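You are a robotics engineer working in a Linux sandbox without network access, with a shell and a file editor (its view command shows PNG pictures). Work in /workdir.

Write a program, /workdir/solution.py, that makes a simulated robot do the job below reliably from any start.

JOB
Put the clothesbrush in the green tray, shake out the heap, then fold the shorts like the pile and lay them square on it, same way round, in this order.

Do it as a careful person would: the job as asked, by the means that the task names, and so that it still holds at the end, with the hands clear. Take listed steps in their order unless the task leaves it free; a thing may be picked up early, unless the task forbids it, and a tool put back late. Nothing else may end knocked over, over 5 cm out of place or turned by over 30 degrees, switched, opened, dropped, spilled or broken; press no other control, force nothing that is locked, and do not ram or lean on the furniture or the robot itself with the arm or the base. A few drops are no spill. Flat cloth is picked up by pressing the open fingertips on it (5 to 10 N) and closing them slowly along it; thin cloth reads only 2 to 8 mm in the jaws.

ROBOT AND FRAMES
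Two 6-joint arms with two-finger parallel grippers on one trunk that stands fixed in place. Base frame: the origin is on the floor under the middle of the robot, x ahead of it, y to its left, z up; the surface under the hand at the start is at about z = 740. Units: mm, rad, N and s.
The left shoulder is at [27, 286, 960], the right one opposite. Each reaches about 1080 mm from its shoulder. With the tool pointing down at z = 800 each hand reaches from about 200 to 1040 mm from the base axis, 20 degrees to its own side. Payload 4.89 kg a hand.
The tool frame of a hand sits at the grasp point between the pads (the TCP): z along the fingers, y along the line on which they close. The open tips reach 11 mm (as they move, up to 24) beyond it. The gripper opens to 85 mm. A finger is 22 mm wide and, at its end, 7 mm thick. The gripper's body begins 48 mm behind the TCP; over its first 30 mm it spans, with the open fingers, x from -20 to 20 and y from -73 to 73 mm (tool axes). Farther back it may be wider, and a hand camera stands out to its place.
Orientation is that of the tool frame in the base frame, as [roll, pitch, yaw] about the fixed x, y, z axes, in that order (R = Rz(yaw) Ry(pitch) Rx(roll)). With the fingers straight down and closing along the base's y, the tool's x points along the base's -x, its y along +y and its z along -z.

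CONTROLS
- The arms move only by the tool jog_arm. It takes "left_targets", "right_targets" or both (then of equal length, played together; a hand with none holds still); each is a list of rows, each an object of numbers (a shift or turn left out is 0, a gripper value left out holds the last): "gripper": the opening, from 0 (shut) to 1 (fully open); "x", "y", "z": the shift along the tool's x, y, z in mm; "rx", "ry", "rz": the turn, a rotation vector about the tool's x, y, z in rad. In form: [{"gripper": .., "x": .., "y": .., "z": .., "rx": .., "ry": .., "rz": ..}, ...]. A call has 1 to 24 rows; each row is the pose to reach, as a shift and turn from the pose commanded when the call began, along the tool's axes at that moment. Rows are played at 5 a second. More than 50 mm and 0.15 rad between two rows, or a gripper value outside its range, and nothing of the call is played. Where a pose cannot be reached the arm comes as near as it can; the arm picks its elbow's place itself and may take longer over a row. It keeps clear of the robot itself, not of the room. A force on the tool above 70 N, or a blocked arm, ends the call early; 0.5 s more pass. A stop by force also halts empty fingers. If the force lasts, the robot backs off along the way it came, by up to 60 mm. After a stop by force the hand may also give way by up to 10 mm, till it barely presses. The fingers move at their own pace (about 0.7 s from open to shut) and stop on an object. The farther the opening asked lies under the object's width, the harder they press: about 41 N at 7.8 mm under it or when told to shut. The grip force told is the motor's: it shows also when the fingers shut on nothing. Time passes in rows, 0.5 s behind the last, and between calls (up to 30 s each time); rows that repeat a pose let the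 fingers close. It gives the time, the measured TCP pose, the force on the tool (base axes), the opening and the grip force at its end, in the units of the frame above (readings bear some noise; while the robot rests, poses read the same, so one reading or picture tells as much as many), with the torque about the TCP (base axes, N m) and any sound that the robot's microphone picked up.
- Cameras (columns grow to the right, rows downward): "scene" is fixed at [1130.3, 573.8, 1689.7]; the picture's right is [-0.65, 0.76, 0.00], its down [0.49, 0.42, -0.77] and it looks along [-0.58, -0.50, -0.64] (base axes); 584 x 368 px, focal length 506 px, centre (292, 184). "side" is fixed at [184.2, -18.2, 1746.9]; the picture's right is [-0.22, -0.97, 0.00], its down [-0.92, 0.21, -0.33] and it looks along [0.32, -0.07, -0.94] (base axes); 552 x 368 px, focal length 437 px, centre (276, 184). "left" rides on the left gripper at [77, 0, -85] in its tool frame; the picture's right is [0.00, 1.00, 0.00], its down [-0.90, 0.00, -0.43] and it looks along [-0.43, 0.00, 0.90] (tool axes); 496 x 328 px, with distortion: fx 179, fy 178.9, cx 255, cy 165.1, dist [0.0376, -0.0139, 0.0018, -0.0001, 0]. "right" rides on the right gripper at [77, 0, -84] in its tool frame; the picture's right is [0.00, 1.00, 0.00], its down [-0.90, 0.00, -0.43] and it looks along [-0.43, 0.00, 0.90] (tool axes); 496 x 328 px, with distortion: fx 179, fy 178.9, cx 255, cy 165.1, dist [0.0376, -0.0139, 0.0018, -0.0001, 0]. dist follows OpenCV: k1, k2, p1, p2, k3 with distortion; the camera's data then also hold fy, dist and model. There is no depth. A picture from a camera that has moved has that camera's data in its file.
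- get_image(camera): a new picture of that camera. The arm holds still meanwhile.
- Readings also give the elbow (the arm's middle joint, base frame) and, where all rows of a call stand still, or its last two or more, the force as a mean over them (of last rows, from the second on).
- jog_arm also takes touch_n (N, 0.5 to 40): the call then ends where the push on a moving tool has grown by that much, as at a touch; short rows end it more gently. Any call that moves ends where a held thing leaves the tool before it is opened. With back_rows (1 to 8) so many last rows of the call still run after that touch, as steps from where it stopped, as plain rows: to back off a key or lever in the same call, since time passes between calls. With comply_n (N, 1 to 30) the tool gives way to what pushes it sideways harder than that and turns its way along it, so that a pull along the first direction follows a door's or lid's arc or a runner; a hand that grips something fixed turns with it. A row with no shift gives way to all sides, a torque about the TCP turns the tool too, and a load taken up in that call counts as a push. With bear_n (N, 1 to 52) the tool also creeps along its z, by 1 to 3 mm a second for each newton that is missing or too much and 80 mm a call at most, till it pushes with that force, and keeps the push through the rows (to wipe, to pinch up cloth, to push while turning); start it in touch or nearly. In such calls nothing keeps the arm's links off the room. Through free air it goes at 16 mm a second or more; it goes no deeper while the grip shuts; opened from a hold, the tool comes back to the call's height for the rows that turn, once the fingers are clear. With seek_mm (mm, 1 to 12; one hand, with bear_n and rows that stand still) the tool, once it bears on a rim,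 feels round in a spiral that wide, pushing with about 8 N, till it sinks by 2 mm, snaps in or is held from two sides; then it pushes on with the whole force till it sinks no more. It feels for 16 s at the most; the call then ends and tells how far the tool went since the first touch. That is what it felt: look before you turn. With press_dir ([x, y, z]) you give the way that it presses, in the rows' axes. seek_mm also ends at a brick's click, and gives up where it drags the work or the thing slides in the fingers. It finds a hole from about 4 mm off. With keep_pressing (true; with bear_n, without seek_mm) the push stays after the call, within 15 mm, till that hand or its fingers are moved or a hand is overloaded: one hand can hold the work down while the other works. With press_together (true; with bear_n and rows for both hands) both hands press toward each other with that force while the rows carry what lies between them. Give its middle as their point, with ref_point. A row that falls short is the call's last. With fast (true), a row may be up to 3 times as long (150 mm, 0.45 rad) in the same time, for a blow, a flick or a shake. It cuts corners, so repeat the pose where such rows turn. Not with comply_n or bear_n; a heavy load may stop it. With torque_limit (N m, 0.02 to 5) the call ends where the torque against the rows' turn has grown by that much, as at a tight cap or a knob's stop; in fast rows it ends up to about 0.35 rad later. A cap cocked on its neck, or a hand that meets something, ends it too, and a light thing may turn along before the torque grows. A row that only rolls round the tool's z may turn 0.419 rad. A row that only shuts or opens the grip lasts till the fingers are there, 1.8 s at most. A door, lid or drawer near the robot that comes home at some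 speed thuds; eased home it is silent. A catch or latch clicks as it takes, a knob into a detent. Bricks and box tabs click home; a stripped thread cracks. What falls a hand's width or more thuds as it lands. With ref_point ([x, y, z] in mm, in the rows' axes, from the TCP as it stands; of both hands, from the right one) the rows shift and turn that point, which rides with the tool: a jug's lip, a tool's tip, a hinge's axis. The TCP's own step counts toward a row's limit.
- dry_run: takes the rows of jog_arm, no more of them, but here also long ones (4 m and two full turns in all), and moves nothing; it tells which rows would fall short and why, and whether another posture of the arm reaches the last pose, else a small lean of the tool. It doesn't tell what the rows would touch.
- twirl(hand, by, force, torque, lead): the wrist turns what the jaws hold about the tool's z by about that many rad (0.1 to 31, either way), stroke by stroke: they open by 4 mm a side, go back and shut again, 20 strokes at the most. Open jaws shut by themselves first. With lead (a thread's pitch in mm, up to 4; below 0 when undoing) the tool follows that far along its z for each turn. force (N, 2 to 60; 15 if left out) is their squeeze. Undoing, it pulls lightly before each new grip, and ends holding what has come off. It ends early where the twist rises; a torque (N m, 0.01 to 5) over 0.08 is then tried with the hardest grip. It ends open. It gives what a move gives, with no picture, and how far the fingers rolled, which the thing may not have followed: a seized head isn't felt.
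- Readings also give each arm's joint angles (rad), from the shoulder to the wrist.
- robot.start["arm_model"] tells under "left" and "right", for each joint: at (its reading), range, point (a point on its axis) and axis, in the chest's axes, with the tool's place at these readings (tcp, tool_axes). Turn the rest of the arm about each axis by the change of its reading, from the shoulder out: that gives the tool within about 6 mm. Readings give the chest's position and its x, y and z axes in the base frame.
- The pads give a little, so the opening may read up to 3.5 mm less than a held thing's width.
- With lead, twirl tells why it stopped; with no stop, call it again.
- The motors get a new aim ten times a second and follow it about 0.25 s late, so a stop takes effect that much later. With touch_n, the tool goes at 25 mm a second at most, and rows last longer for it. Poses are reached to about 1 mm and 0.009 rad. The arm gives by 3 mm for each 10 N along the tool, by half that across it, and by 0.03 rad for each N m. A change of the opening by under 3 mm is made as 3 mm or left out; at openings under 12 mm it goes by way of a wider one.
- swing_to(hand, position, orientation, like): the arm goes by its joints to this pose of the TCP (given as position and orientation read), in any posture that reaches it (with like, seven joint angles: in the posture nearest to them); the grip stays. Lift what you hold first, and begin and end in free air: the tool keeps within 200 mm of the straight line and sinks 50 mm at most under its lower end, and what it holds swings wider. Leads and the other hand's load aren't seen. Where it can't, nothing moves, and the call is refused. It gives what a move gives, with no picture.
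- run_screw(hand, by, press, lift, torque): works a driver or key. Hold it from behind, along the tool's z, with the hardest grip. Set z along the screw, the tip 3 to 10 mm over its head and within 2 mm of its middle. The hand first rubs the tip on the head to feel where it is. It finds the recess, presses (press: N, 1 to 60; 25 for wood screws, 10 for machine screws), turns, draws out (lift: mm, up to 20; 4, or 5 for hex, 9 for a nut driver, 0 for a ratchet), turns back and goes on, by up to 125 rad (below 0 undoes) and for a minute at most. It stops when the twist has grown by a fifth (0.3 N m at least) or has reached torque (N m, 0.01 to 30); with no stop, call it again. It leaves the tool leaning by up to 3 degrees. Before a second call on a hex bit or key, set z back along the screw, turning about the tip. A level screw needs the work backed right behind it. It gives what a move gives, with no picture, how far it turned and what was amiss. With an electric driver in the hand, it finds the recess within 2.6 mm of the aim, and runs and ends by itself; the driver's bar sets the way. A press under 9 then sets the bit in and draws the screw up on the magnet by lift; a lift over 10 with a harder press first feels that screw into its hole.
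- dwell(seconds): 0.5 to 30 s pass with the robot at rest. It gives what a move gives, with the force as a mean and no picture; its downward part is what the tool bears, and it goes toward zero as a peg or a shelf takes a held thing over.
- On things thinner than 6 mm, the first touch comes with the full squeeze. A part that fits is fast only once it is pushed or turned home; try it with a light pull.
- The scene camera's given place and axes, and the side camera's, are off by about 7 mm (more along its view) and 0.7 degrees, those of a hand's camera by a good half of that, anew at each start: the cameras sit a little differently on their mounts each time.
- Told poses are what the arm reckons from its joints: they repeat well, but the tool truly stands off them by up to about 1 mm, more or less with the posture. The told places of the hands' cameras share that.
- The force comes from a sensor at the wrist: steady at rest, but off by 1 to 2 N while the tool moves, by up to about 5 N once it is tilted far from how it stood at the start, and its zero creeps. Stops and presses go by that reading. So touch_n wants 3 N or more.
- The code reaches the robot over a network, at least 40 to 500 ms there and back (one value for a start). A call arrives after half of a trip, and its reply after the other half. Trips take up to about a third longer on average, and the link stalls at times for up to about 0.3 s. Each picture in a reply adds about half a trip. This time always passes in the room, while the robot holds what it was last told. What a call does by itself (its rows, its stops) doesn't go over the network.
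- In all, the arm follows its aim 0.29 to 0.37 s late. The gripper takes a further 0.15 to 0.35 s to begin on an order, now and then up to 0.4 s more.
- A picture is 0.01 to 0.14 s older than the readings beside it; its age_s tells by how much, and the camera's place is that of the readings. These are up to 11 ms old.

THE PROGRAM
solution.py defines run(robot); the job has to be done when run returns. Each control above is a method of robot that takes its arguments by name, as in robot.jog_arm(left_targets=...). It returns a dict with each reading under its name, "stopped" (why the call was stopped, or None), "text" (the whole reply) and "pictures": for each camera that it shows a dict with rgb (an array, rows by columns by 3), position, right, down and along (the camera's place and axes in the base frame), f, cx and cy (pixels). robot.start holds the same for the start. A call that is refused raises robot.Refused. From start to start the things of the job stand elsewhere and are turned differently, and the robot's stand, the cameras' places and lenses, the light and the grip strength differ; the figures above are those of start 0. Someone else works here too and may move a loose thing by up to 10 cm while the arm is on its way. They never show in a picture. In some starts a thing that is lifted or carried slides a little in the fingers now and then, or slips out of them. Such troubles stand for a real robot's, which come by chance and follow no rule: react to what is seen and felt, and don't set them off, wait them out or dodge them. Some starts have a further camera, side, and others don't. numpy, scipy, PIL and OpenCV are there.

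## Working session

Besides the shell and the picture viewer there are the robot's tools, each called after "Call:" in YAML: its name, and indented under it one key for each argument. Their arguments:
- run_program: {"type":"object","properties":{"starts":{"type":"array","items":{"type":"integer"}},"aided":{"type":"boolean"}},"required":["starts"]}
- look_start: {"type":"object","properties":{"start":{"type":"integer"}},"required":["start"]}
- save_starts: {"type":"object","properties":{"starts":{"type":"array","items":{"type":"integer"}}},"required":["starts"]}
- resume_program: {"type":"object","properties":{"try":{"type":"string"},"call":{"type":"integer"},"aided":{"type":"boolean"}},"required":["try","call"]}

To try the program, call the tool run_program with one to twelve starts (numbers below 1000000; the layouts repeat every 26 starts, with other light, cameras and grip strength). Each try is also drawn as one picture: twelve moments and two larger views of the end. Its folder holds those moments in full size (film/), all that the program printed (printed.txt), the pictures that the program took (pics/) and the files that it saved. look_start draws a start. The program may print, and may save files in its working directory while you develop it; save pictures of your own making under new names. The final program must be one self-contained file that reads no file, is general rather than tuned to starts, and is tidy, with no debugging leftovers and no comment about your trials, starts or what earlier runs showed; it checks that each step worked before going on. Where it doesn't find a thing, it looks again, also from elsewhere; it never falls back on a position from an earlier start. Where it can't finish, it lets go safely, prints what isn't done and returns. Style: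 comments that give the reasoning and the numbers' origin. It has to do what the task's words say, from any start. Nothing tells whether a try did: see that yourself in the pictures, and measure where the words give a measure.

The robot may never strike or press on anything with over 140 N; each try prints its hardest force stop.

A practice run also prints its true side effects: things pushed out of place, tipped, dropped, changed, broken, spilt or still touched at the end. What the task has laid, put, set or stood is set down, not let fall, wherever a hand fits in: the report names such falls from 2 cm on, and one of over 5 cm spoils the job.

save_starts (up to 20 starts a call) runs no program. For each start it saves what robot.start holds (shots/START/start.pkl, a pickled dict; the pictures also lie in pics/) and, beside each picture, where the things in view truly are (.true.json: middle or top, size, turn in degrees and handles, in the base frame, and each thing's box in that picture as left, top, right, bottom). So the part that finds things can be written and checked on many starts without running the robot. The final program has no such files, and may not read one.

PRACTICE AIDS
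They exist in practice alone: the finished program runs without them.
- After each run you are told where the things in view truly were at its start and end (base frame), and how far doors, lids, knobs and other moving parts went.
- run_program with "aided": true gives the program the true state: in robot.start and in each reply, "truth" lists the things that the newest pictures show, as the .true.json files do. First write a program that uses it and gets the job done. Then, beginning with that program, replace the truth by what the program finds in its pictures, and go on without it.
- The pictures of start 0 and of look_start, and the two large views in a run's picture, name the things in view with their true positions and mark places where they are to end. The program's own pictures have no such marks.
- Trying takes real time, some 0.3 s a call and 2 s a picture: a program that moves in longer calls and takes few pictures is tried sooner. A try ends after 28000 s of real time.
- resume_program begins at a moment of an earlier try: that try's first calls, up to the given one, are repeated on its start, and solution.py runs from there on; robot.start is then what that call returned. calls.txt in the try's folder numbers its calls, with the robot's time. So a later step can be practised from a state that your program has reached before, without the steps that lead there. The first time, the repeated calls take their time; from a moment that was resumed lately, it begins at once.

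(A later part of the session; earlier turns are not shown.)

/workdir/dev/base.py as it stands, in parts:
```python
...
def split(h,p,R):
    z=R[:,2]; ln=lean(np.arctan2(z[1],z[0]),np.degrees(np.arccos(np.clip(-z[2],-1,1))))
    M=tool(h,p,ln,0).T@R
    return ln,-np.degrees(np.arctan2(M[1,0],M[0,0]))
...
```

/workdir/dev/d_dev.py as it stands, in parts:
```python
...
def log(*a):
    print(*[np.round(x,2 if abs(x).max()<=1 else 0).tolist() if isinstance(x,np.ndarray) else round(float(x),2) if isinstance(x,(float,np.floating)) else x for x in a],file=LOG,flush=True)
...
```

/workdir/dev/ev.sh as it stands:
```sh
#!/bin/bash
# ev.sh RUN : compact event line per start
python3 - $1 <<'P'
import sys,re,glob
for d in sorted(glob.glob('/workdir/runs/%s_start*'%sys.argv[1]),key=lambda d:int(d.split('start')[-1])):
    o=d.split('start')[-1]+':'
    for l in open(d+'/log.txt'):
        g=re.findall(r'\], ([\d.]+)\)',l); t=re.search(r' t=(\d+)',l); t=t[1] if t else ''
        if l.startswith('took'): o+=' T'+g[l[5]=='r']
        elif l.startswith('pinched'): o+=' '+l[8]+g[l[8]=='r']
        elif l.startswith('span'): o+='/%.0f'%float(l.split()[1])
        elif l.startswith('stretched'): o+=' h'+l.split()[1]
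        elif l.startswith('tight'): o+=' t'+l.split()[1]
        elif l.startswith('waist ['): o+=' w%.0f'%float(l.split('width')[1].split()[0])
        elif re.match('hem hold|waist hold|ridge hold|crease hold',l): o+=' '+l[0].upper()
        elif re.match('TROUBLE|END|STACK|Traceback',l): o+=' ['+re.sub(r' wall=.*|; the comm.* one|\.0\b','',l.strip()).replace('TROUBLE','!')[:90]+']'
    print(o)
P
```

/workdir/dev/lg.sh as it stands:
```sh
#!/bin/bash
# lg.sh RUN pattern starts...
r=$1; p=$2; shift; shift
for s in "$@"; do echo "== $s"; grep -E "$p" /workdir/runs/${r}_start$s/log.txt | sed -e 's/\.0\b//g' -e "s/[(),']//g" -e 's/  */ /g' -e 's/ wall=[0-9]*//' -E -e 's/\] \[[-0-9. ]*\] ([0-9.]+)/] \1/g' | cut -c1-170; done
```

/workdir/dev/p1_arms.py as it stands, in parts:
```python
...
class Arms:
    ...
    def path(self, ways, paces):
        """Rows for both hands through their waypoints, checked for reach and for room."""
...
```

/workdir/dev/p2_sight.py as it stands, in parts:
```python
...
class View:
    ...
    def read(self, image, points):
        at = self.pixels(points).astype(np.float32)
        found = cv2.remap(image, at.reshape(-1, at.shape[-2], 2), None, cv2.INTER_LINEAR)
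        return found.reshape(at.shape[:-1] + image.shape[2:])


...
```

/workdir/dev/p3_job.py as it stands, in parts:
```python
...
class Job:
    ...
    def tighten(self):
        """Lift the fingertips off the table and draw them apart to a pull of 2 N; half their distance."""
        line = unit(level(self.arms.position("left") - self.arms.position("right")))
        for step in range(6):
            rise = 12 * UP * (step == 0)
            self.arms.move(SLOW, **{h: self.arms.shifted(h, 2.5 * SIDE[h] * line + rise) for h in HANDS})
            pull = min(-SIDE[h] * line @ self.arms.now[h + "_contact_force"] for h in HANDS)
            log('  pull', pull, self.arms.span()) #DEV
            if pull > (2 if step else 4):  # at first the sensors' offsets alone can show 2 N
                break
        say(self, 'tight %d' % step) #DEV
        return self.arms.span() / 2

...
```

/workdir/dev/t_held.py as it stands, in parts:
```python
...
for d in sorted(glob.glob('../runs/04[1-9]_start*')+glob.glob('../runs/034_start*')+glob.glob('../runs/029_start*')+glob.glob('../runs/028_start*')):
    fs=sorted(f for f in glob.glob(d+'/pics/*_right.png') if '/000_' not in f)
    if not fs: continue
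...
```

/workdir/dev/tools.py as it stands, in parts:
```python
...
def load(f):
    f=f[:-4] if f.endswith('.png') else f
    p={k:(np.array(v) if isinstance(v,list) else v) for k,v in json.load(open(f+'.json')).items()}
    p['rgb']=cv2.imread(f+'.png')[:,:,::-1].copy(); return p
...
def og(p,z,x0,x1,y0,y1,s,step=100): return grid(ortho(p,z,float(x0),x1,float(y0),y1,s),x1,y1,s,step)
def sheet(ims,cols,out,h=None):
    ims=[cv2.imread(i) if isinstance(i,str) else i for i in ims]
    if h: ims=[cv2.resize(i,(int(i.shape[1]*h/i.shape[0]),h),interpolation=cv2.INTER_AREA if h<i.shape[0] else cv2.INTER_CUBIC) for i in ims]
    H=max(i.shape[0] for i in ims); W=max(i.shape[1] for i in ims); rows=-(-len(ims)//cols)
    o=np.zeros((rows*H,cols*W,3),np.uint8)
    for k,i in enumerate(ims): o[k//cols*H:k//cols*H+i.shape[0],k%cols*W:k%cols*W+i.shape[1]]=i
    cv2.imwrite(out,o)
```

Call:
run_program:
  starts: [96,85,193,88,79,81,82,83,86,87,93,95]
  aided: true

```text
start 96: the program ran to its end; ended at 250 s after 134 calls; force stops 0; side effects: none; picture: runs/044_start96/film.png
truly, at the start (base frame, mm): clothesbrush middle [836.0, 109.0, 757.0], turned 124.0 degrees; brush tray top [898.0, -299.0, 744.0], turned 113.0 degrees; blue work shorts middle [531.0, 209.0, 773.0], its own corners (two of the hem, then the upper outer ends) [[550.0, 259.0, 742.0], [464.0, 185.0, 741.0], [468.0, 196.0, 769.0], [481.0, 248.0, 742.0]], the middle of its top edge [474.0, 136.0, 788.0], 21% lying open; folded blue shorts middle [695.0, -79.0, 773.0], turned 132.0 degrees; folded blue shorts middle [703.0, -75.0, 757.0], turned 130.0 degrees; plywood board middle [695.0, -86.0, 744.0], turned 131.0 degrees
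truly, at the end (base frame, mm): clothesbrush middle [898.0, -298.0, 761.0], turned -157.0 degrees; brush tray top [898.0, -299.0, 744.0], turned 113.0 degrees; blue work shorts middle [714.0, -80.0, 791.0], its own corners (two of the hem, then the upper outer ends) [[548.0, -6.0, 808.0], [545.0, 1.0, 787.0], [576.0, -140.0, 795.0], [586.0, -169.0, 790.0]], the middle of its top edge [701.0, -268.0, 800.0], 30% lying open
Done.

start 85: the program ran to its end; ended at 544 s after 263 calls; force stops 0; side effects: none; picture: runs/044_start85/film.png
truly, at the start (base frame, mm): clothesbrush middle [857.0, 26.0, 757.0], turned 89.0 degrees; brush tray top [609.0, -279.0, 744.0], turned 86.0 degrees; blue work shorts middle [709.0, 361.0, 773.0], its own corners (two of the hem, then the upper outer ends) [[700.0, 308.0, 741.0], [817.0, 313.0, 741.0], [831.0, 422.0, 743.0], [682.0, 449.0, 743.0]], the middle of its top edge [787.0, 377.0, 741.0], 18% lying open; green tray middle [609.0, -279.0, 751.0], turned 86.0 degrees; folded blue shorts middle [648.0, 12.0, 773.0], turned 90.0 degrees; folded blue shorts middle [656.0, 13.0, 757.0], turned 87.0 degrees; plywood board middle [644.0, 6.0, 744.0], turned 89.0 degrees
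truly, at the end (base frame, mm): clothesbrush middle [609.0, -278.0, 761.0], turned -4.0 degrees; brush tray top [609.0, -279.0, 744.0], turned 86.0 degrees; blue work shorts middle [853.0, 248.0, 772.0], its own corners (two of the hem, then the upper outer ends) [[882.0, 332.0, 741.0], [906.0, 259.0, 834.0], [755.0, 285.0, 746.0], [889.0, 248.0, 741.0]], the middle of its top edge [924.0, 310.0, 758.0], 17% lying open
Not done: the shorts do not lie neatly folded on the pile (stopped in row 1 (right hand): the held thing left the tool; the commanded pose is now the measured one).

start 193: the program ran to its end; ended at 450 s after 265 calls; force stops 0; side effects: none; picture: runs/044_start193/film.png
truly, at the start (base frame, mm): clothesbrush middle [780.0, -10.0, 757.0], turned 115.0 degrees; brush tray top [517.0, -404.0, 744.0], turned 76.0 degrees; blue work shorts middle [594.0, 352.0, 743.0], its own corners (two of the hem, then the upper outer ends) [[866.0, 230.0, 742.0], [864.0, 240.0, 748.0], [371.0, 246.0, 751.0], [372.0, 242.0, 745.0]], the middle of its top edge [328.0, 436.0, 741.0], 50% lying open; folded blue shorts middle [545.0, -103.0, 773.0], turned 95.0 degrees; folded blue shorts middle [552.0, -104.0, 757.0], turned 92.0 degrees; plywood board middle [542.0, -108.0, 744.0], turned 94.0 degrees; green tray middle [517.0, -404.0, 751.0], turned 76.0 degrees
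truly, at the end (base frame, mm): clothesbrush middle [522.0, -409.0, 761.0], turned 166.0 degrees; brush tray top [517.0, -404.0, 744.0], turned 76.0 degrees; blue work shorts middle [626.0, 126.0, 758.0], its own corners (two of the hem, then the upper outer ends) [[393.0, -165.0, 769.0], [377.0, 413.0, 744.0], [749.0, 315.0, 750.0], [754.0, -61.0, 751.0]], the middle of its top edge [759.0, 130.0, 741.0], 71% lying open
Not done: the shorts do not lie neatly folded on the pile (the waist does not lie open).

start 88: the program ran to its end; ended at 274 s after 125 calls; force stops 0; side effects: none; picture: runs/044_start88/film.png
truly, at the start (base frame, mm): clothesbrush middle [855.0, -214.0, 757.0], turned 94.0 degrees; brush tray top [589.0, -463.0, 744.0], turned 78.0 degrees; blue work shorts middle [709.0, 161.0, 773.0], its own corners (two of the hem, then the upper outer ends) [[700.0, 108.0, 741.0], [817.0, 113.0, 741.0], [831.0, 222.0, 743.0], [682.0, 249.0, 743.0]], the middle of its top edge [787.0, 177.0, 741.0], 18% lying open; folded blue shorts middle [641.0, -191.0, 773.0], turned 94.0 degrees; folded blue shorts middle [648.0, -191.0, 757.0], turned 91.0 degrees; plywood board middle [637.0, -196.0, 744.0], turned 93.0 degrees; green tray middle [589.0, -463.0, 751.0], turned 78.0 degrees
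truly, at the end (base frame, mm): clothesbrush middle [586.0, -467.0, 761.0], turned -13.0 degrees; brush tray top [589.0, -463.0, 744.0], turned 78.0 degrees; blue work shorts middle [660.0, -211.0, 791.0], its own corners (two of the hem, then the upper outer ends) [[580.0, -48.0, 783.0], [552.0, -53.0, 796.0], [514.0, -189.0, 794.0], [526.0, -188.0, 814.0]], the middle of its top edge [535.0, -364.0, 799.0], 31% lying open
Done.

start 79: the program ran to its end; ended at 298 s after 127 calls; force stops 0; side effects: none; picture: runs/044_start79/film.png
truly, at the start (base frame, mm): clothesbrush middle [710.0, 10.0, 757.0], turned 92.0 degrees; brush tray top [436.0, -320.0, 744.0], turned 92.0 degrees; blue work shorts middle [574.0, 322.0, 773.0], its own corners (two of the hem, then the upper outer ends) [[622.0, 344.0, 742.0], [509.0, 352.0, 741.0], [520.0, 358.0, 769.0], [566.0, 385.0, 742.0]], the middle of its top edge [481.0, 311.0, 788.0], 21% lying open; folded blue shorts middle [496.0, -60.0, 773.0], turned 90.0 degrees; folded blue shorts middle [504.0, -60.0, 757.0], turned 87.0 degrees; plywood board middle [492.0, -66.0, 744.0], turned 88.0 degrees; green tray middle [436.0, -320.0, 751.0], turned 92.0 degrees
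truly, at the end (base frame, mm): clothesbrush middle [435.0, -321.0, 761.0], turned 1.0 degrees; brush tray top [436.0, -320.0, 744.0], turned 92.0 degrees; blue work shorts middle [504.0, -81.0, 791.0], its own corners (two of the hem, then the upper outer ends) [[421.0, 75.0, 801.0], [441.0, 77.0, 789.0], [363.0, -21.0, 801.0], [348.0, -49.0, 791.0]], the middle of its top edge [359.0, -200.0, 794.0], 31% lying open
Done.

start 81: the program ran to its end; ended at 294 s after 136 calls; force stops 0; side effects: none; picture: runs/044_start81/film.png
truly, at the start (base frame, mm): clothesbrush middle [713.0, -106.0, 757.0], turned 91.0 degrees; brush tray top [412.0, -363.0, 744.0], turned 81.0 degrees; blue work shorts middle [562.0, 247.0, 773.0], its own corners (two of the hem, then the upper outer ends) [[514.0, 226.0, 742.0], [627.0, 217.0, 741.0], [616.0, 212.0, 769.0], [571.0, 184.0, 742.0]], the middle of its top edge [655.0, 259.0, 788.0], 21% lying open; folded blue shorts middle [490.0, -93.0, 773.0], turned 88.0 degrees; folded blue shorts middle [499.0, -94.0, 757.0], turned 86.0 degrees; plywood board middle [486.0, -98.0, 744.0], turned 87.0 degrees; green tray middle [412.0, -363.0, 751.0], turned 81.0 degrees
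truly, at the end (base frame, mm): clothesbrush middle [412.0, -365.0, 761.0], turned -9.0 degrees; brush tray top [412.0, -363.0, 744.0], turned 81.0 degrees; blue work shorts middle [497.0, -110.0, 791.0], its own corners (two of the hem, then the upper outer ends) [[422.0, 23.0, 795.0], [446.0, 57.0, 792.0], [357.0, -48.0, 808.0], [347.0, -63.0, 790.0]], the middle of its top edge [342.0, -222.0, 789.0], 31% lying open; green tray middle [412.0, -363.0, 751.0], turned 81.0 degrees
Done.

start 82: the program ran to its end; ended at 404 s after 222 calls; force stops 0; side effects: none; picture: runs/044_start82/film.png
truly, at the start (base frame, mm): clothesbrush middle [763.0, -146.0, 757.0], turned 81.0 degrees; brush tray top [510.0, -471.0, 744.0], turned 77.0 degrees; blue work shorts middle [600.0, 239.0, 742.0], its own corners (two of the hem, then the upper outer ends) [[805.0, 23.0, 742.0], [808.0, 33.0, 748.0], [354.0, 226.0, 751.0], [353.0, 222.0, 744.0]], the middle of its top edge [386.0, 391.0, 691.0], 50% lying open; folded blue shorts middle [549.0, -209.0, 773.0], turned 91.0 degrees; folded blue shorts middle [556.0, -207.0, 757.0], turned 89.0 degrees; plywood board middle [545.0, -215.0, 744.0], turned 90.0 degrees; green tray middle [510.0, -471.0, 751.0], turned 77.0 degrees
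truly, at the end (base frame, mm): clothesbrush middle [510.0, -471.0, 761.0], turned -13.0 degrees; brush tray top [510.0, -471.0, 744.0], turned 77.0 degrees; blue work shorts middle [555.0, -219.0, 790.0], its own corners (two of the hem, then the upper outer ends) [[498.0, -43.0, 773.0], [478.0, -39.0, 782.0], [403.0, -177.0, 790.0], [409.0, -186.0, 800.0]], the middle of its top edge [414.0, -364.0, 790.0], 31% lying open
Done.

start 83: the program ran to its end; ended at 261 s after 124 calls; force stops 0; side effects: none; picture: runs/044_start83/film.png
truly, at the start (base frame, mm): clothesbrush middle [812.0, -51.0, 757.0], turned 104.0 degrees; brush tray top [593.0, -349.0, 744.0], turned 85.0 degrees; blue work shorts middle [659.0, 211.0, 773.0], its own corners (two of the hem, then the upper outer ends) [[650.0, 158.0, 741.0], [767.0, 163.0, 741.0], [781.0, 272.0, 743.0], [632.0, 299.0, 743.0]], the middle of its top edge [737.0, 227.0, 741.0], 18% lying open; green tray middle [593.0, -349.0, 751.0], turned 85.0 degrees; folded blue shorts middle [589.0, -93.0, 773.0], turned 94.0 degrees; folded blue shorts middle [596.0, -93.0, 757.0], turned 91.0 degrees; plywood board middle [585.0, -99.0, 744.0], turned 93.0 degrees
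truly, at the end (base frame, mm): clothesbrush middle [593.0, -354.0, 761.0], turned -5.0 degrees; brush tray top [593.0, -349.0, 744.0], turned 85.0 degrees; blue work shorts middle [597.0, -106.0, 790.0], its own corners (two of the hem, then the upper outer ends) [[518.0, 55.0, 782.0], [511.0, 51.0, 788.0], [444.0, -68.0, 792.0], [469.0, -75.0, 817.0]], the middle of its top edge [460.0, -247.0, 794.0], 31% lying open
Done.

start 86: the program ran to its end; ended at 648 s after 287 calls; force stops 1, the hardest at 70 N; side effects: none; picture: runs/044_start86/film.png
truly, at the start (base frame, mm): clothesbrush middle [716.0, 100.0, 757.0], turned 78.0 degrees; brush tray top [441.0, -223.0, 744.0], turned 74.0 degrees; blue work shorts middle [562.0, 347.0, 773.0], its own corners (two of the hem, then the upper outer ends) [[514.0, 326.0, 742.0], [627.0, 317.0, 741.0], [616.0, 312.0, 769.0], [571.0, 284.0, 742.0]], the middle of its top edge [655.0, 359.0, 788.0], 21% lying open; folded blue shorts middle [473.0, 55.0, 773.0], turned 91.0 degrees; folded blue shorts middle [481.0, 57.0, 757.0], turned 89.0 degrees; plywood board middle [469.0, 49.0, 744.0], turned 90.0 degrees; green tray middle [441.0, -223.0, 751.0], turned 74.0 degrees
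truly, at the end (base frame, mm): clothesbrush middle [439.0, -223.0, 761.0], turned -17.0 degrees; brush tray top [441.0, -223.0, 744.0], turned 74.0 degrees; blue work shorts middle [486.0, 39.0, 791.0], its own corners (two of the hem, then the upper outer ends) [[406.0, 187.0, 798.0], [420.0, 207.0, 788.0], [343.0, 89.0, 808.0], [330.0, 61.0, 791.0]], the middle of its top edge [340.0, -76.0, 793.0], 31% lying open
Done.

start 87: the program ran to its end; ended at 278 s after 146 calls; force stops 0; side effects: none; picture: runs/044_start87/film.png
truly, at the start (base frame, mm): clothesbrush middle [863.0, 7.0, 757.0], turned 87.0 degrees; brush tray top [633.0, -327.0, 744.0], turned 115.0 degrees; blue work shorts middle [697.0, 399.0, 740.0], its own corners (two of the hem, then the upper outer ends) [[892.0, 174.0, 742.0], [897.0, 188.0, 748.0], [450.0, 397.0, 752.0], [449.0, 393.0, 745.0]], the middle of its top edge [490.0, 537.0, 666.0], 49% lying open; folded blue shorts middle [647.0, -42.0, 773.0], turned 91.0 degrees; folded blue shorts middle [655.0, -40.0, 757.0], turned 89.0 degrees; plywood board middle [643.0, -48.0, 744.0], turned 90.0 degrees; green tray middle [633.0, -327.0, 751.0], turned 115.0 degrees
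truly, at the end (base frame, mm): clothesbrush middle [633.0, -331.0, 761.0], turned 25.0 degrees; brush tray top [633.0, -327.0, 744.0], turned 115.0 degrees; blue work shorts middle [656.0, -64.0, 791.0], its own corners (two of the hem, then the upper outer ends) [[605.0, 104.0, 782.0], [568.0, 89.0, 772.0], [502.0, -33.0, 798.0], [518.0, -17.0, 811.0]], the middle of its top edge [517.0, -203.0, 799.0], 30% lying open
Done.

start 93: the program ran to its end; ended at 276 s after 151 calls; force stops 0; side effects: none; picture: runs/044_start93/film.png
truly, at the start (base frame, mm): clothesbrush middle [797.0, -6.0, 757.0], turned 95.0 degrees; brush tray top [562.0, -307.0, 744.0], turned 119.0 degrees; blue work shorts middle [650.0, 457.0, 736.0], its own corners (two of the hem, then the upper outer ends) [[827.0, 224.0, 742.0], [832.0, 233.0, 748.0], [404.0, 479.0, 752.0], [402.0, 475.0, 744.0]], the middle of its top edge [459.0, 590.0, 638.0], 46% lying open; folded blue shorts middle [589.0, -1.0, 773.0], turned 94.0 degrees; folded blue shorts middle [597.0, -1.0, 757.0], turned 91.0 degrees; plywood board middle [586.0, -7.0, 744.0], turned 92.0 degrees; green tray middle [562.0, -307.0, 751.0], turned 119.0 degrees
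truly, at the end (base frame, mm): clothesbrush middle [563.0, -307.0, 761.0], turned 29.0 degrees; brush tray top [562.0, -307.0, 744.0], turned 119.0 degrees; blue work shorts middle [605.0, -6.0, 791.0], its own corners (two of the hem, then the upper outer ends) [[530.0, 158.0, 774.0], [514.0, 149.0, 781.0], [443.0, 32.0, 788.0], [460.0, 37.0, 798.0]], the middle of its top edge [467.0, -146.0, 800.0], 30% lying open
Done.

start 95: the program ran to its end; ended at 336 s after 167 calls; force stops 0; side effects: none; picture: runs/044_start95/film.png
truly, at the start (base frame, mm): clothesbrush middle [861.0, 15.0, 757.0], turned 68.0 degrees; brush tray top [629.0, -305.0, 744.0], turned 90.0 degrees; blue work shorts middle [712.0, 297.0, 773.0], its own corners (two of the hem, then the upper outer ends) [[664.0, 276.0, 742.0], [777.0, 267.0, 741.0], [766.0, 262.0, 769.0], [721.0, 234.0, 742.0]], the middle of its top edge [805.0, 309.0, 788.0], 21% lying open; folded blue shorts middle [626.0, -61.0, 773.0], turned 92.0 degrees; folded blue shorts middle [634.0, -59.0, 757.0], turned 90.0 degrees; plywood board middle [622.0, -66.0, 744.0], turned 91.0 degrees; green tray middle [629.0, -305.0, 751.0], turned 90.0 degrees
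truly, at the end (base frame, mm): clothesbrush middle [626.0, -317.0, 763.0], turned 0.0 degrees; brush tray top [629.0, -306.0, 744.0], turned 90.0 degrees; blue work shorts middle [637.0, -76.0, 793.0], its own corners (two of the hem, then the upper outer ends) [[569.0, 100.0, 789.0], [565.0, 71.0, 782.0], [526.0, -76.0, 828.0], [487.0, -47.0, 801.0]], the middle of its top edge [500.0, -178.0, 787.0], 29% lying open
Done.
```

```bash
cd /workdir/dev; ./ev.sh 044; python3 fin.py 044
```

```text
79: l5.6 T2.1/578 T2.1/680 H w374 l3.8 r4.5 h170 W w366 l37.1 l4.5 r8.0 t2 R r7.7 l8.4 t1 C [STACK over [6, 3, -6, -11] rough 11.68 12.47 [5, 3, -7, -19] [7, -1, -5, -11]] [END None t=290]
81: l8.8 [! stopped in row 4 (left hand): the held thing left the tool t=49] l7.6 T2.4/493 T4.0/657 H w373 l4.0 r4.0 h170 W w366 l38.0 l4.4 r6.0 t2 R r6.4 l7.6 t1 C [STACK over [3, 3, -4, -7] rough 17.11 14.07 [3, 3, -5, -5] [3, -7, -3, -7]] [END None t=289]
82: l5.5 T4.1/464 T3.1/524 T6.5/526 T3.6/537 T4.8/541 [! the hem's corners were not found t=184] l2.9 T2.4/496 T1.9/664 H w372 l4.1 r4.3 h170 W w357 l34.8 l7.2 r7.9 t2 R r6.7 l10.8 t1 C [STACK over [4, 3, -10, 7] rough 9.82 8.77 [3, 3, -9, 1] [5, -3, -11, 7]] [END None t=398]
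83: l7.2 T2.8/337 T2.4/683 H w370 l4.0 r4.0 h167 W w354 l20.8 l5.2 r8.0 t3 R r6.0 l9.6 t2 C [STACK over [5, 1, -6, -3] rough 13.33 9.8 [5, 1, -7, -9] [5, -5, -5, -3]] [END None t=256]
85: l7.6 T2.4/310 T2.4/655 H w395 l7.6 r5.2 h170 W w361 [! inner the waist does not lie open] w361 l7.6 r4.8 h170 W w378 [! inner the legs do not lie side by side] w379 l6.0 r4.8 h170 W w371 [! inner the legs do not lie side by side] [! the legs do not lie side by side t=251] l6.8 T2.8/551 T2.4/695 H w407 [! the waist does not lie open t=360] l7.2 T1.6/574 T2.4/710 H w405 [! the waist does not lie open t=470] l6.4 [! stopped in row 1 (right hand): the held thing left the tool t=524] [END stopped in row 1 (right hand): the held thing left the tool t=524]
86: l7.2 T3.6/573 T2.5/667 H w366 l6.5 r8.4 h168 W w352 l41.6 [! inner stopped in row 11 (left hand): the force on the tool passed its limit at 70 N (the] w353 l7.2 r7.6 h165 W w353 l65.2 l5.1 r3.6 r3.6 r3.2 [! inner the back of the waist was not gripped] w304 l4.0 r4.0 h160 W w349 l60.4 l4.8 r9.1 t1 R r9.7 l6.8 t2 C [STACK over [14, 3, -5, 3] rough 12.44 11.96 [13, 3, -5, 3] [15, -1, -5, 3]] [! the shorts do not lie square on the pile t=414] l4.8 T2.5/584 T2.1/680 H w372 l6.8 r4.4 h170 W w368 l28.9 l4.4 r12.0 t1 R r8.7 l7.6 t1 C [STACK over [4, 3, 0, -1] rough 21.92 13.86 [3, 3, 1, -3] [5, -1, -1, -1]] [END None t=643]
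87: l4.1 T2.4/654 T0.0 T4.1/683 H w387 l5.9 r4.1 h170 W w358 l31.6 l7.3 r4.1 r5.1 t1 R r5.7 l10.8 t3 C [STACK over [4, 5, -3, -9] rough 8.91 9.29 [3, 5, -3, -23] [5, 1, -3, -9]] [END None t=272]
88: l4.7 T3.6/340 T2.3/672 H w363 l3.9 r3.9 h170 W w361 l29.1 l5.2 r8.1 t1 R r6.0 l10.4 t3 C [STACK over [0, 9, 7, -9] rough 14.35 14.12 [-1, 9, 7, -7] [1, 21, 7, -9]] [END None t=268]
93: [! stopped in row 1 (right hand): the held thing left the tool t=18] l4.1 T3.1/634 T0.0 T4.1/684 H w386 l8.5 r4.4 h170 W w357 l27.9 l5.1 r9.9 t2 R r8.8 l11.2 t1 C [STACK over [1, 3, -1, 3] rough 47.4 10.39 [1, 3, -1, -7] [1, -19, -1, 3]] [END None t=271]
95: [! the brush is not in the jaws t=19] l8.3 T2.3/543 T0.0 T4.4/671 H w372 l8.1 r8.3 h170 W w356 [! inner the waist does not lie open] w355 l4.4 r3.9 h163 W w347 l57.7 l6.8 r8.8 t1 R r8.1 l8.1 t1 C [STACK over [-2, 3, 3, 9] rough 39.75 19.97 [-5, 3, 3, 15] [1, 7, 3, 9]] [END None t=329]
96: l8.3 [! stopped in row 4 (left hand): the held thing left the tool t=44] l8.3 T2.2/554 T2.5/686 H w372 l4.0 r4.7 h170 W w362 l32.8 l4.0 r9.7 t1 R r8.6 l8.3 t2 C [STACK over [-1, 3, 1, -3] rough 12.05 18 [-1, 3, 1, 5] [-1, 5, 1, -3]] [END None t=245]
193: l3.6 T1.2 T2.4/631 [! stopped in row 11 (left hand): the held thing left the tool t=92] T3.2/686 T6.8/654 H w241 [! the waist does not lie open t=164] l7.7 T0.0 T4.8/577 T2.4/696 H w370 l4.8 r5.6 h170 W w349 l26.4 l9.2 r7.1 t2 R [! the halves do not lie on each other t=354] l3.2 T2.7/646 T2.4/685 H w409 [! the waist does not lie open t=443] [END the waist does not lie open t=443]
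79 true over [  9  -7 -11 -21] size [ -2 -29] seen [6, 3, -6, -11] top 810 neck [-136. -140.] END None t=290 wall=2321 ('l',
81 true over [  6  -9 -15  -5] size [ -9 -14] seen [3, 3, -4, -7] top 816 neck [-144. -135.] END None t=289 wall=2502 ('l',
82 true over [ 6 -6 -6 13] size [1 7] seen [4, 3, -10, 7] top 809 neck [-138. -153.] END None t=398 wall=3504 ('l',
83 true over [  4 -14  -4   2] size [  0 -12] seen [5, 1, -6, -3] top 822 neck [-140. -145.] END None t=256 wall=2387 ('l',
86 true over [ 19  -3 -19   4] size [0 0] seen [14, 3, -5, 3] top 813 neck [-138. -145.] TROUBLE the shorts do not lie 
86 true over [  5 -10 -11   4] size [-6 -6] seen [4, 3, 0, -1] top 815 neck [-137. -129.] END None t=643 wall=4447 ('l',
87 true over [  7   0 -13 -11] size [ -6 -11] seen [4, 5, -3, -9] top 816 neck [-133. -159.] END None t=272 wall=2248 ('l',
88 true over [-13   7   3 -12] size [-10  -5] seen [0, 9, 7, -9] top 822 neck [-118. -166.] END None t=268 wall=2235 ('l',
93 true over [  7 -19  -7   3] size [  0 -16] seen [1, 3, -1, 3] top 812 neck [-131. -138.] END None t=271 wall=2268 ('l',
95 true over [  0 -27 -11  15] size [-11 -12] seen [-2, 3, 3, 9] top 828 neck [-130. -112.] END None t=329 wall=2653 ('l',
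96 true over [  2  -9 -19   1] size [-17  -8] seen [-1, 3, 1, -3] top 815 neck [-121. -145.] END None t=245 wall=2198 ('l',
```

```bash
cd /workdir/dev; ./lg.sh 044 'hem hold|waist \[|TRUE \[|TROUBLE|gap|between|off board' 85 | cut -c1-200; S=c C=5 H=230 python3 pick.py 044 85,193 HW
```

```text
== 85
 TRUE [[700 308 741] [817 313 741] [831 422 743] [682 449 743] [787 377 741]] open 0.18 top 863
hem hold 566 486 t=121 l [999 435 1241] 2.4 r [1011 -134 1242] 2.4
 TRUE [[567 -184 1207] [574 422 1228] [457 292 822] [529 -65 824] [484 113 818]] open 0.21 top 1261 X [[573 -191] [574 422] [491 353] [548 -177]]
waist [388 325] [413 -69] width 394.92 edge [14 16 17 17 10]
 TRUE [[24 -164 754] [56 410 760] [358 313 741] [376 -50 741] [379 131 742]] open 0.64 top 808 X [[422 -72] [404 326] [36 404] [17 -163]]
off board 43.99
 TRUE [[122 -38 951] [80 444 963] [196 360 1302] [191 33 1290] [223 202 1226]] open 0.27 top 1332 X [[232 32] [231 378] [66 448] [127 -51]]
waist [551 230] [416 -105] width 361.42 edge [-12 -21 -22 -18 -9]
 TRUE [[15 -56 754] [175 401 756] [526 242 749] [384 -84 742] [419 98 742]] open 0.73 top 794 X [[568 232] [207 434] [12 -50] [420 -98]]
TROUBLE inner the waist does not lie open
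waist [551 230] [415 -104] width 360.8 edge [-12 -20 -21 -18 -9]
 TRUE [[15 -56 754] [175 401 756] [526 242 749] [384 -84 742] [419 98 742]] open 0.73 top 794 X [[568 232] [207 434] [12 -50] [420 -98]]
off board 49.52
 TRUE [[117 -44 956] [113 445 960] [185 366 1311] [188 30 1302] [204 205 1234]] open 0.25 top 1337 X [[231 30] [231 376] [78 441] [116 -49]]
waist [554 240] [416 -111] width 377.67 edge [-9 -8 -9 -12 -11]
 TRUE [[14 -45 754] [167 382 754] [520 250 750] [384 -87 746] [436 95 742]] open 0.75 top 793 X [[566 243] [204 429] [13 -40] [420 -103]]
 gap [0 222]
 gap [0 222]
 gap [0 222]
 gap [0 222]
 gap [0 222]
 gap [0 222]
 gap [-107 8 -94 14 -5 64]
 gap [0 222]
 gap [-3 56]
 gap [0 222]
 gap [-3 52]
 gap [-42 138]
TROUBLE inner the legs do not lie side by side
waist [554 240] [414 -112] width 379.14 edge [-7 -7 -8 -11 -10]
 TRUE [[14 -45 754] [167 382 754] [520 250 750] [384 -87 746] [436 95 742]] open 0.75 top 793 X [[566 243] [204 429] [13 -40] [420 -103]]
off board 48.36
 TRUE [[191 -56 948] [267 391 960] [185 365 1312] [180 34 1298] [207 210 1231]] open 0.19 top 1338 X [[202 -64] [262 414] [199 428] [176 -58]]
waist [551 238] [404 -103] width 371.26 edge [-8 -14 -14 -15 -12]
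 TRUE [[12 -48 754] [157 363 754] [518 251 754] [375 -80 746] [424 104 742]] open 0.73 top 792 X [[561 242] [195 423] [12 -48] [416 -95]]
 gap [0 222]
 gap [0 222]
 gap [0 222]
 gap [0 222]
 gap [0 222]
 gap [0 222]
 gap [-44 134]
 gap [0 222]
 gap [-12 66]
 gap [0 222]
 gap [-11 64]
 gap [-43 136]
TROUBLE inner the legs do not lie side by side
TROUBLE the legs do not lie side by side t=251 l [695 171 1216] 84.8 r [379 -467 1182] 85.2
 TRUE [[456 -39 754] [592 375 754] [955 270 754] [819 -63 746] [864 122 742]] open 0.73 top 792
hem hold 567 487 t=348 l [1000 436 1238] 2.4 r [1012 -135 1239] 2.8
 TRUE [[576 -167 1224] [577 425 1220] [539 305 802] [525 -69 814] [556 118 793]] open 0.18 top 1258 X [[576 -167] [577 425] [562 419] [554 -164]]
waist [395 317] [390 -90] width 407.34 edge [17 23 21 21 15]
 TRUE [[43 -172 755] [42 429 753] [364 306 743] [360 -64 745] [378 118 741]] open 0.62 top 808 X [[395 -83] [408 319] [23 411] [31 -171]]
TROUBLE the waist does not lie open t=360 l [686 144 1216] 85.2 r [380 -470 1180] 85.2
 TRUE [[489 -163 755] [476 438 753] [800 322 743] [804 -48 745] [818 134 741]] open 0.62 top 808
hem hold 567 487 t=458 l [1001 436 1237] 2.8 r [1014 -134 1239] 1.6
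 TRUE [[560 -172 1241] [572 427 1228] [495 317 806] [502 -62 803] [506 130 791]] open 0.22 top 1261 X [[560 -172] [572 427] [557 420] [553 -176]]
waist [400 321] [393 -84] width 405.42 edge [13 16 16 14 11]
 TRUE [[41 -167 762] [48 429 747] [365 312 747] [363 -61 743] [375 128 741]] open 0.62 top 804 X [[406 -79] [406 324] [28 412] [29 -167]]
TROUBLE the waist does not lie open t=470 l [687 143 1215] 85.2 r [382 -471 1180] 85.2
 TRUE [[487 -158 762] [482 438 747] [801 328 747] [807 -45 743] [815 144 741]] open 0.62 top 804
TROUBLE stopped in row 1 right hand: the held thing left the tool; the commanded pose is now the measured one t=524 l [718 -1 1659] 2.4 r [710 30 1010] 0Traceback (most recent call last):
  File "/workdir/dev/pick.py", line 22, in <module>
    sheet(ims,int(os.environ.get('C',5)),'../v/a.png',h=H)
    ~~~~~^^^^^^^^^^^^^^^^^^^^^^^^^^^^^^^^^^^^^^^^^^^^^^^^^
  File "/workdir/dev/tools.py", line 20, in sheet
    H=max(i.shape[0] for i in ims); W=max(i.shape[1] for i in ims); rows=-(-len(ims)//cols)
ValueError: max() iterable argument is empty
```

```bash
cd /workdir/dev; S=nc C=4 H=250 python3 pick.py 044 85,193 HW
```

```text
(no output)
```

View /workdir/v/a.png

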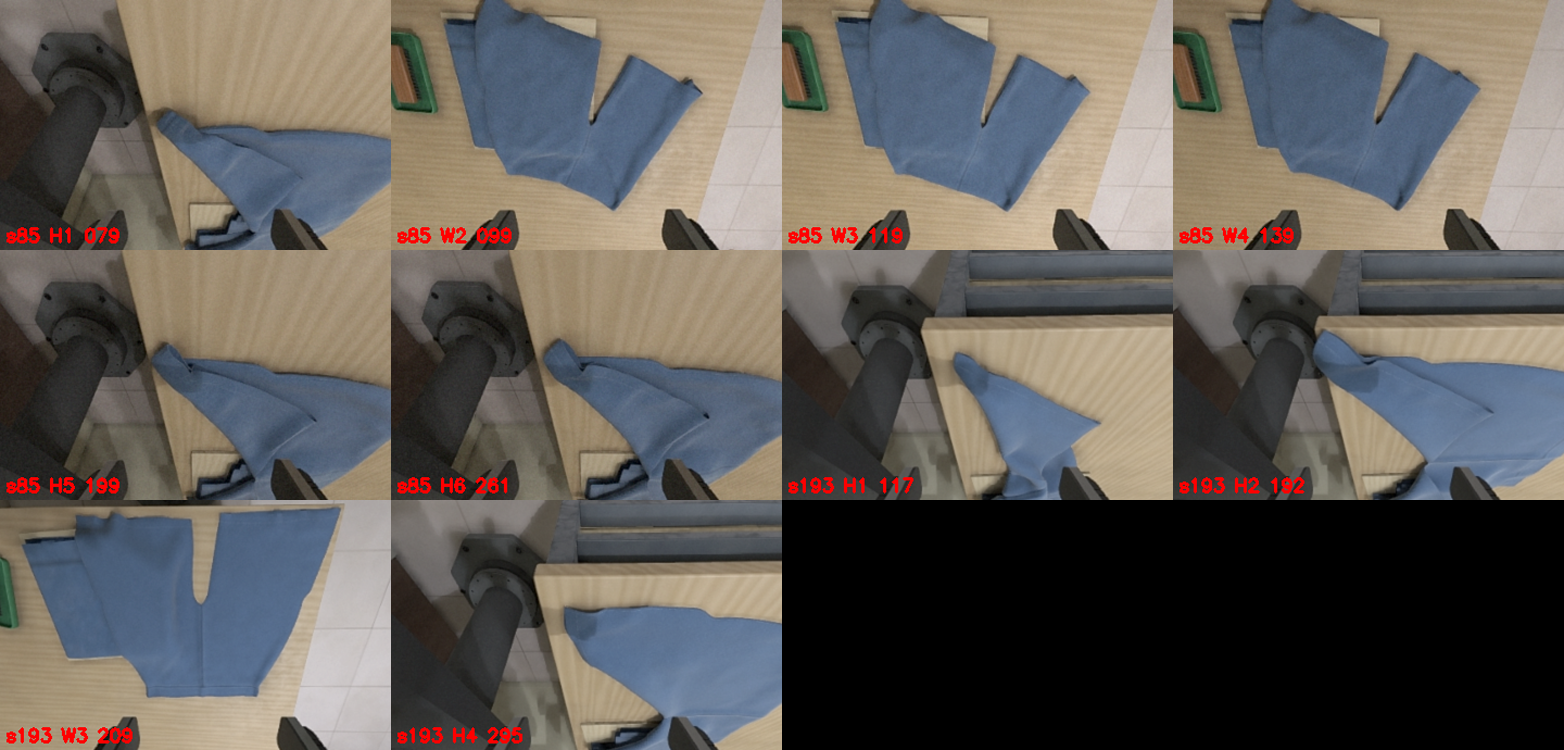

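```bash
cd /workdir/dev; ls ../runs/044_start85/pics/*.png | sed 's/.*\///' | awk -F_ '($1>=76&&$1<=100)||($1>=196&&$1<=206)||($1>=258&&$1<=268)' | tr '\n' ' '; echo; ls ../runs/044_start193/pics/*.png | sed 's/.*\///' | awk -F_ '($1>=112&&$1<=122)||($1>=290)||($1>=209&&$1<=240)' | tr '\n' ' '; cat raw.py; ./lg.sh 044 'hem hold|waist \[|TRUE \[|TROUBLE|half|between' 193 | cut -c1-200;
```

```text
079_left.png 080_right.png 082_left.png 092_scene.png 099_left.png 199_left.png 200_right.png 202_left.png 206_left.png 261_left.png 262_right.png 264_left.png 268_left.png 
112_scene.png 117_left.png 118_right.png 120_left.png 209_left.png 216_left.png 229_scene.png 234_left.png 238_left.png 239_right.png 291_scene.png 295_left.png 296_right.png 298_left.png 302_left.png 303_right.png import sys,os,glob
from tools import *
# raw.py folder:num,num ... raw pictures by number
ims=[]
for a in sys.argv[1:]:
    n,ks=a.split(':'); r,s=n.split('_')
    for k in ks.split(','):
        f=glob.glob(f'../runs/{r}_start{s}/pics/{int(k):03d}_*.png')[0]; im=np.uint8(255*(cv2.imread(f)/255.)**.7)
        cv2.putText(im,n+' '+os.path.basename(f)[:-4],(5,15),0,.5,(0,0,255),1); ims.append(im)
sheet(ims,int(os.environ.get('C',3)),'../v/a.png',h=int(os.environ.get('H',280)))
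== 193
 TRUE [[866 230 742] [864 240 748] [371 246 751] [372 242 745] [328 436 741]] open 0.5 top 753
TROUBLE stopped in row 11 left hand: the held thing left the tool; the commanded pose is now the measured one t=92 l [722 241 1128] 0 r [719 -239 1352] 2.4
hem hold 610 480 t=152 l [954 415 1236] 3.2 r [956 -154 1237] 6.5
 TRUE [[613 -81 1144] [605 532 1242] [565 144 949] [630 -63 1205] [590 30 1110]] open 0.2 top 1249 X [[674 -39] [605 532] [605 532] [613 -81]]
waist [250 399] [306 165] width 240.66 edge [2 -6 -15 -21 5]
 TRUE [[92 -103 783] [39 529 743] [321 145 782] [66 -68 794] [162 28 784]] open 0.39 top 817 X [[229 -65] [267 389] [39 529] [49 -72]]
TROUBLE the waist does not lie open t=164 l [581 131 1216] 85.2 r [381 -469 1180] 85.2
 TRUE [[437 -209 783] [383 423 743] [666 40 782] [411 -174 794] [507 -78 784]] open 0.39 top 817
hem hold 611 481 t=261 l [953 416 1240] 2.4 r [955 -153 1241] 4.4
 TRUE [[625 -59 1209] [621 538 1234] [658 456 820] [696 72 801] [682 268 802]] open 0.21 top 1258 X [[625 -59] [621 538] [602 538] [620 -58]]
waist [436 459] [465 91] width 369.92 edge [5 9 8 7 6]
 TRUE [[51 -66 780] [19 556 751] [441 464 741] [474 74 745] [466 272 745]] open 0.7 top 809 X [[474 74] [441 464] [9 546] [51 -66]]
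 TRUE [[-81 -49 974] [-24 426 915] [217 345 1307] [221 14 1309] [225 175 1304]] open 0.43 top 1327 X [[221 348] [-24 426] [-74 -58] [223 5]]
waist [479 417] [481 68] width 349.21 edge [3 3 1 2 -1]
 TRUE [[20 -40 748] [12 542 742] [482 415 742] [480 51 741] [491 235 746]] open 0.9 top 787 X [[480 51] [482 415] [12 542] [20 -40]]
between 430 [51 250] 58 off board 90.06
between 430 [51 249] 8 off board 89.06
 TRUE [[84 348 741] [165 498 866] [182 34 973] [158 9 973] [165 5 1143]] open 0.13 top 1153 X [[185 16] [168 496] [148 486] [142 16]]
laid half t=348 l [657 352 776] 8 r [661 -63 813] 5.6
half [220 220 220 220 220 223 223 223 226 226 226] slope 2.28 crease 12.48 sides [[26 341] [31 338] [30 283] [23 285]]
 TRUE [[62 358 663] [202 285 745] [-254 159 796] [-301 148 782] [-267 -22 790]] open 0.57 top 805 X [[-267 -22] [197 21] [202 285] [-301 148]]
TROUBLE the halves do not lie on each other t=354 l [526 179 1105] 84.8 r [381 -470 1178] 85.2
 TRUE [[319 247 663] [397 384 745] [506 -76 796] [515 -123 782] [686 -96 790]] open 0.57 top 805
hem hold 610 480 t=431 l [955 414 1239] 2.4 r [956 -155 1238] 2.7
 TRUE [[636 -62 1200] [628 532 1209] [658 425 783] [653 61 771] [687 243 776]] open 0.21 top 1244 X [[660 -41] [640 524] [614 523] [622 -57]]
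waist [444 447] [448 38] width 408.68 edge [7 8 12 9 10]
 TRUE [[48 -59 769] [33 519 744] [405 420 750] [409 44 751] [415 235 741]] open 0.71 top 805 X [[458 34] [440 443] [33 519] [48 -59]]
TROUBLE the waist does not lie open t=443 l [586 130 1215] 85.2 r [381 -470 1180] 84.8
```

```bash
cd /workdir/dev; C=4 H=260 python3 raw.py 044_85:82,92,202,264 044_193:112,120,229,234,291,298; cd ..; ls runs/044_start85/pics | grep scene.png | tr '\n' ' '
```

```text
000_scene.png 074_scene.png 092_scene.png 112_scene.png 132_scene.png 195_scene.png 257_scene.png 
```

View /workdir/v/a.png

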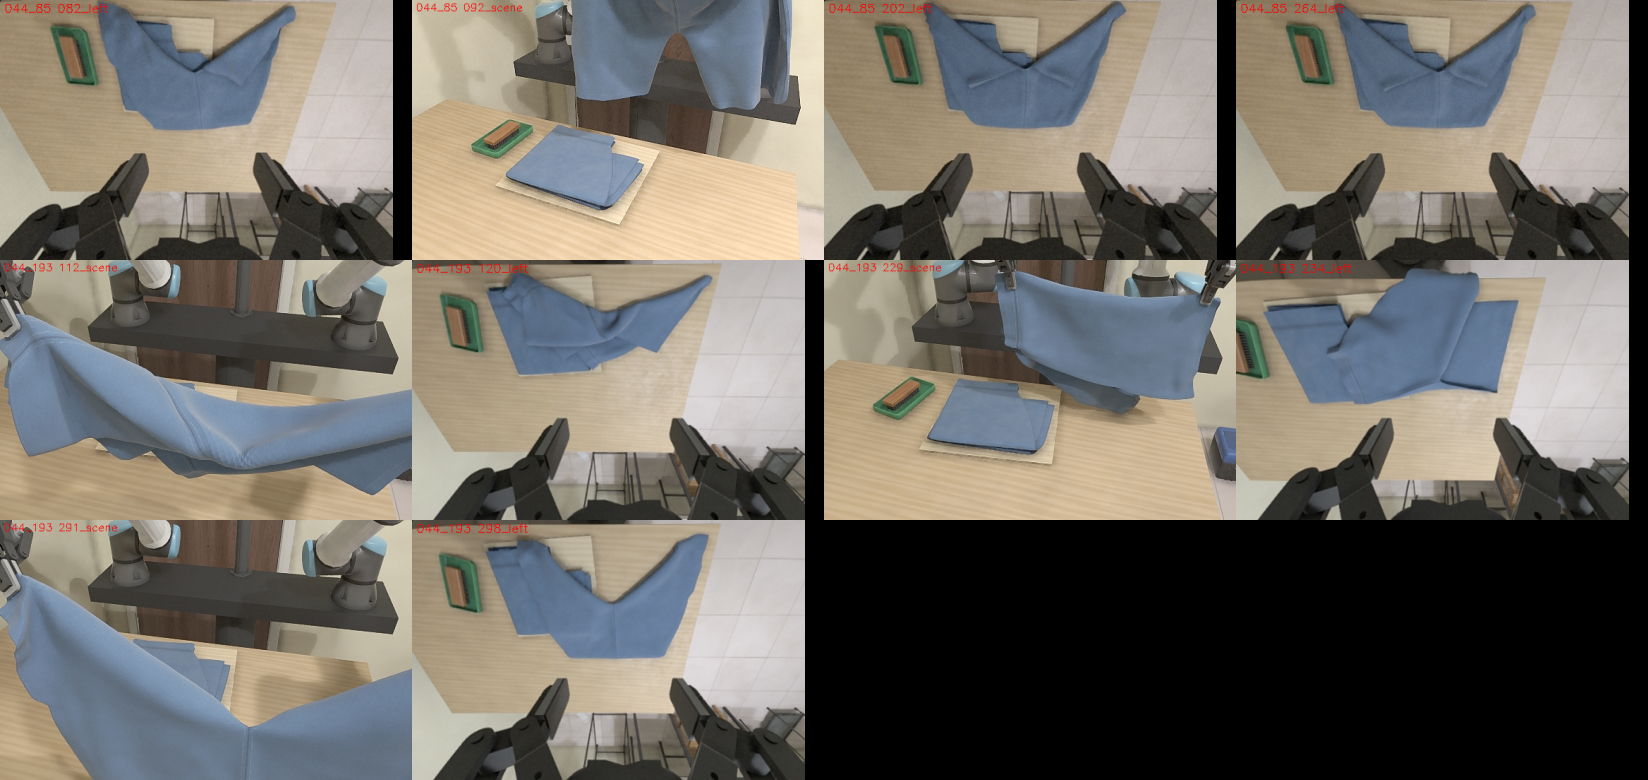

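```bash
cd /workdir/dev; cat > hs.py <<'P'
import sys,re,glob,numpy as np
for run in sys.argv[1:]:
  for d in sorted(glob.glob('../runs/%s_start*'%run),key=lambda d:int(d.split('start')[-1])):
    L=open(d+'/log.txt').read().split('\n')
    for i,l in enumerate(L):
        if l.startswith('hem hold') and 'TRUE' in L[i+1]:
            far,bey=map(float,l.split()[2:4]); A=np.array(eval(re.findall(r'\[\[.*?\]\]',L[i+1])[0]))
            j=next((k for k in range(i+1,min(i+6,len(L))) if L[k].startswith('waist [')),None)
            if j is None or 'TRUE' not in L[j+1]: continue
            B=np.array(eval(re.findall(r'\[\[.*?\]\]',L[j+1])[0])); n=[float(x) for x in re.findall(r'-?\d+\.?\d*',L[j])]
            print(run,d.split('start')[-1].rjust(4),'far',far,'swing',(A[2:,0]-far).astype(int),'clear',(A[2:,2]-740).astype(int),'w %.0f'%n[4],'under',int((n[0]+n[2])/2-B[2:4,0].mean()),int((n[0]+n[2])/2+n[7]-B[4,0]),'u',int(B[2:4,0].mean()-bey))
P
python3 hs.py 043 044
```

```text
043   52 far 590.0 swing [ -8   6 -28] clear [171 476 313] w 168 under 123 118 u -270
043   52 far 590.0 swing [-18  18 -26] clear [ 64 119  80] w 379 under -1 -6 u -35
043   54 far 591.0 swing [-72 -89 -79] clear [ 74 114  86] w 376 under -3 72 u -73
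043   54 far 593.0 swing [-43 -42 -78] clear [59 47 46] w 373 under -9 -12 u 15
043   54 far 594.0 swing [ -4 -17 -13] clear [67 63 54] w 370 under -4 -8 u -33
043   58 far 591.0 swing [-34  14 -40] clear [88 68 68] w 367 under 7 0 u 15
043   64 far 599.0 swing [40 25 44] clear [ 41 115  74] w 373 under 2 -2 u -27
043   65 far 593.0 swing [38 18 -2] clear [35 89 53] w 363 under 2 -5 u 29
043   66 far 600.0 swing [-51 -64 -31] clear [73 83 67] w 371 under -4 -9 u -34
043   68 far 608.0 swing [ 2  7 -3] clear [94 70 70] w 369 under -7 -13 u -51
043   70 far 452.0 swing [-63 -47 -66] clear [35 30 27] w 362 under -3 -11 u 10
043   70 far 452.0 swing [-52 -61 -43] clear [92 71 67] w 364 under -4 -10 u -45
043   70 far 453.0 swing [-55 109  61] clear [301 145 291] w 323 under 67 82 u -190
043   70 far 452.0 swing [35 46 21] clear [77 80 65] w 357 under -6 -10 u -33
043   72 far 582.0 swing [80 39 57] clear [91 36 47] w 406 under 46 48 u -86
043   72 far 582.0 swing [  4  -6 -35] clear [81 93 72] w 375 under -3 -9 u -4
043   73 far 592.0 swing [13 43 59] clear [32 45 37] w 369 under -4 -11 u 26
043   74 far 600.0 swing [ 14   0 -19] clear [82 79 60] w 367 under 2 -4 u -40
043   75 far 594.0 swing [91 67 65] clear [87 65 65] w 378 under 11 5 u 18
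043   75 far 594.0 swing [ -7 -23 -35] clear [56 58 55] w 369 under 7 5 u 10
044   79 far 595.0 swing [-3 22 17] clear [28 55 30] w 374 under 0 -5 u 9
044   81 far 598.0 swing [-27 -32 -48] clear [110  83  90] w 373 under -2 -5 u -53
044   82 far 606.0 swing [25 46 23] clear [73 58 56] w 372 under -1 7 u 16
044   83 far 599.0 swing [ 13 -29 -12] clear [98 60 67] w 370 under 1 -8 u 16
044   85 far 566.0 swing [-109  -37  -82] clear [82 84 78] w 395 under 33 38 u -119
044   85 far 567.0 swing [-28 -42 -11] clear [62 74 53] w 407 under 30 35 u -125
044   85 far 567.0 swing [-72 -65 -61] clear [66 63 51] w 405 under 32 37 u -123
044   86 far 581.0 swing [ 0 32 39] clear [23 77 37] w 366 under 6 0 u 4
044   86 far 581.0 swing [ 9 13  3] clear [52 87 60] w 372 under 2 3 u -21
044   87 far 573.0 swing [21  9  2] clear [63 42 47] w 387 under 0 2 u 22
044   88 far 590.0 swing [40 13 -1] clear [93 54 59] w 363 under 5 -1 u 15
044   93 far 590.0 swing [13  7 31] clear [93 87 81] w 386 under -1 -1 u -48
044   95 far 564.0 swing [14 -9 -4] clear [85 89 77] w 372 under 0 -5 u -49
044   96 far 449.0 swing [52 10 17] clear [ 55 110  72] w 372 under 5 2 u -30
044  193 far 610.0 swing [-45  20 -20] clear [209 465 370] w 241 under 84 101 u -286
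044  193 far 611.0 swing [47 85 71] clear [80 61 62] w 370 under -7 -7 u -23
044  193 far 610.0 swing [48 43 77] clear [43 31 36] w 409 under 39 43 u -73
```

```bash
cd /workdir/dev; cat > fv.py <<'P'
import sys,os,glob
from tools import *
# fv.py RUN [starts] : the last two stack pictures (right hand), cropped
run=sys.argv[1]; ims=[]
for d in sorted(glob.glob(f'../runs/{run}_start*'),key=lambda d:int(d.split('start')[-1])):
    s=d.split('start')[-1]
    if len(sys.argv)>2 and s not in sys.argv[2].split(','): continue
    if 'Done.' not in open(d+'/printed.txt').read(): continue
    fs=[f for f in sorted(glob.glob(d+'/pics/*_right.png'),key=lambda f:int(os.path.basename(f).split('_')[0]))]
    for f in fs[-3:-1]:
        p=load(f); R=215; al=p['along']-.15*p['down']
        ims.append((s,p))
    (s,a),(s,b)=ims[-2:]; ims=ims[:-2]
    hit=lambda p:(lambda al:p['position']+al*(781-p['position'][2])/al[2])(p['along']-.3*p['down'])
    c=(hit(a)+hit(b))/2
    for p in (a,b)[:int(os.environ.get('N',2))]:
        im=og(p,795,c[0]-R,c[0]+R,c[1]-R,c[1]+R,1.4); im=np.uint8(255*(im/255.)**.8); cv2.putText(im,s,(5,15),0,.55,(0,0,255),2); ims.append(im)
sheet(ims,int(os.environ.get('C',6)),'../v/a.png',h=int(os.environ.get('H',280)))
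P
python3 fv.py 044
```

```text
(no output)
```

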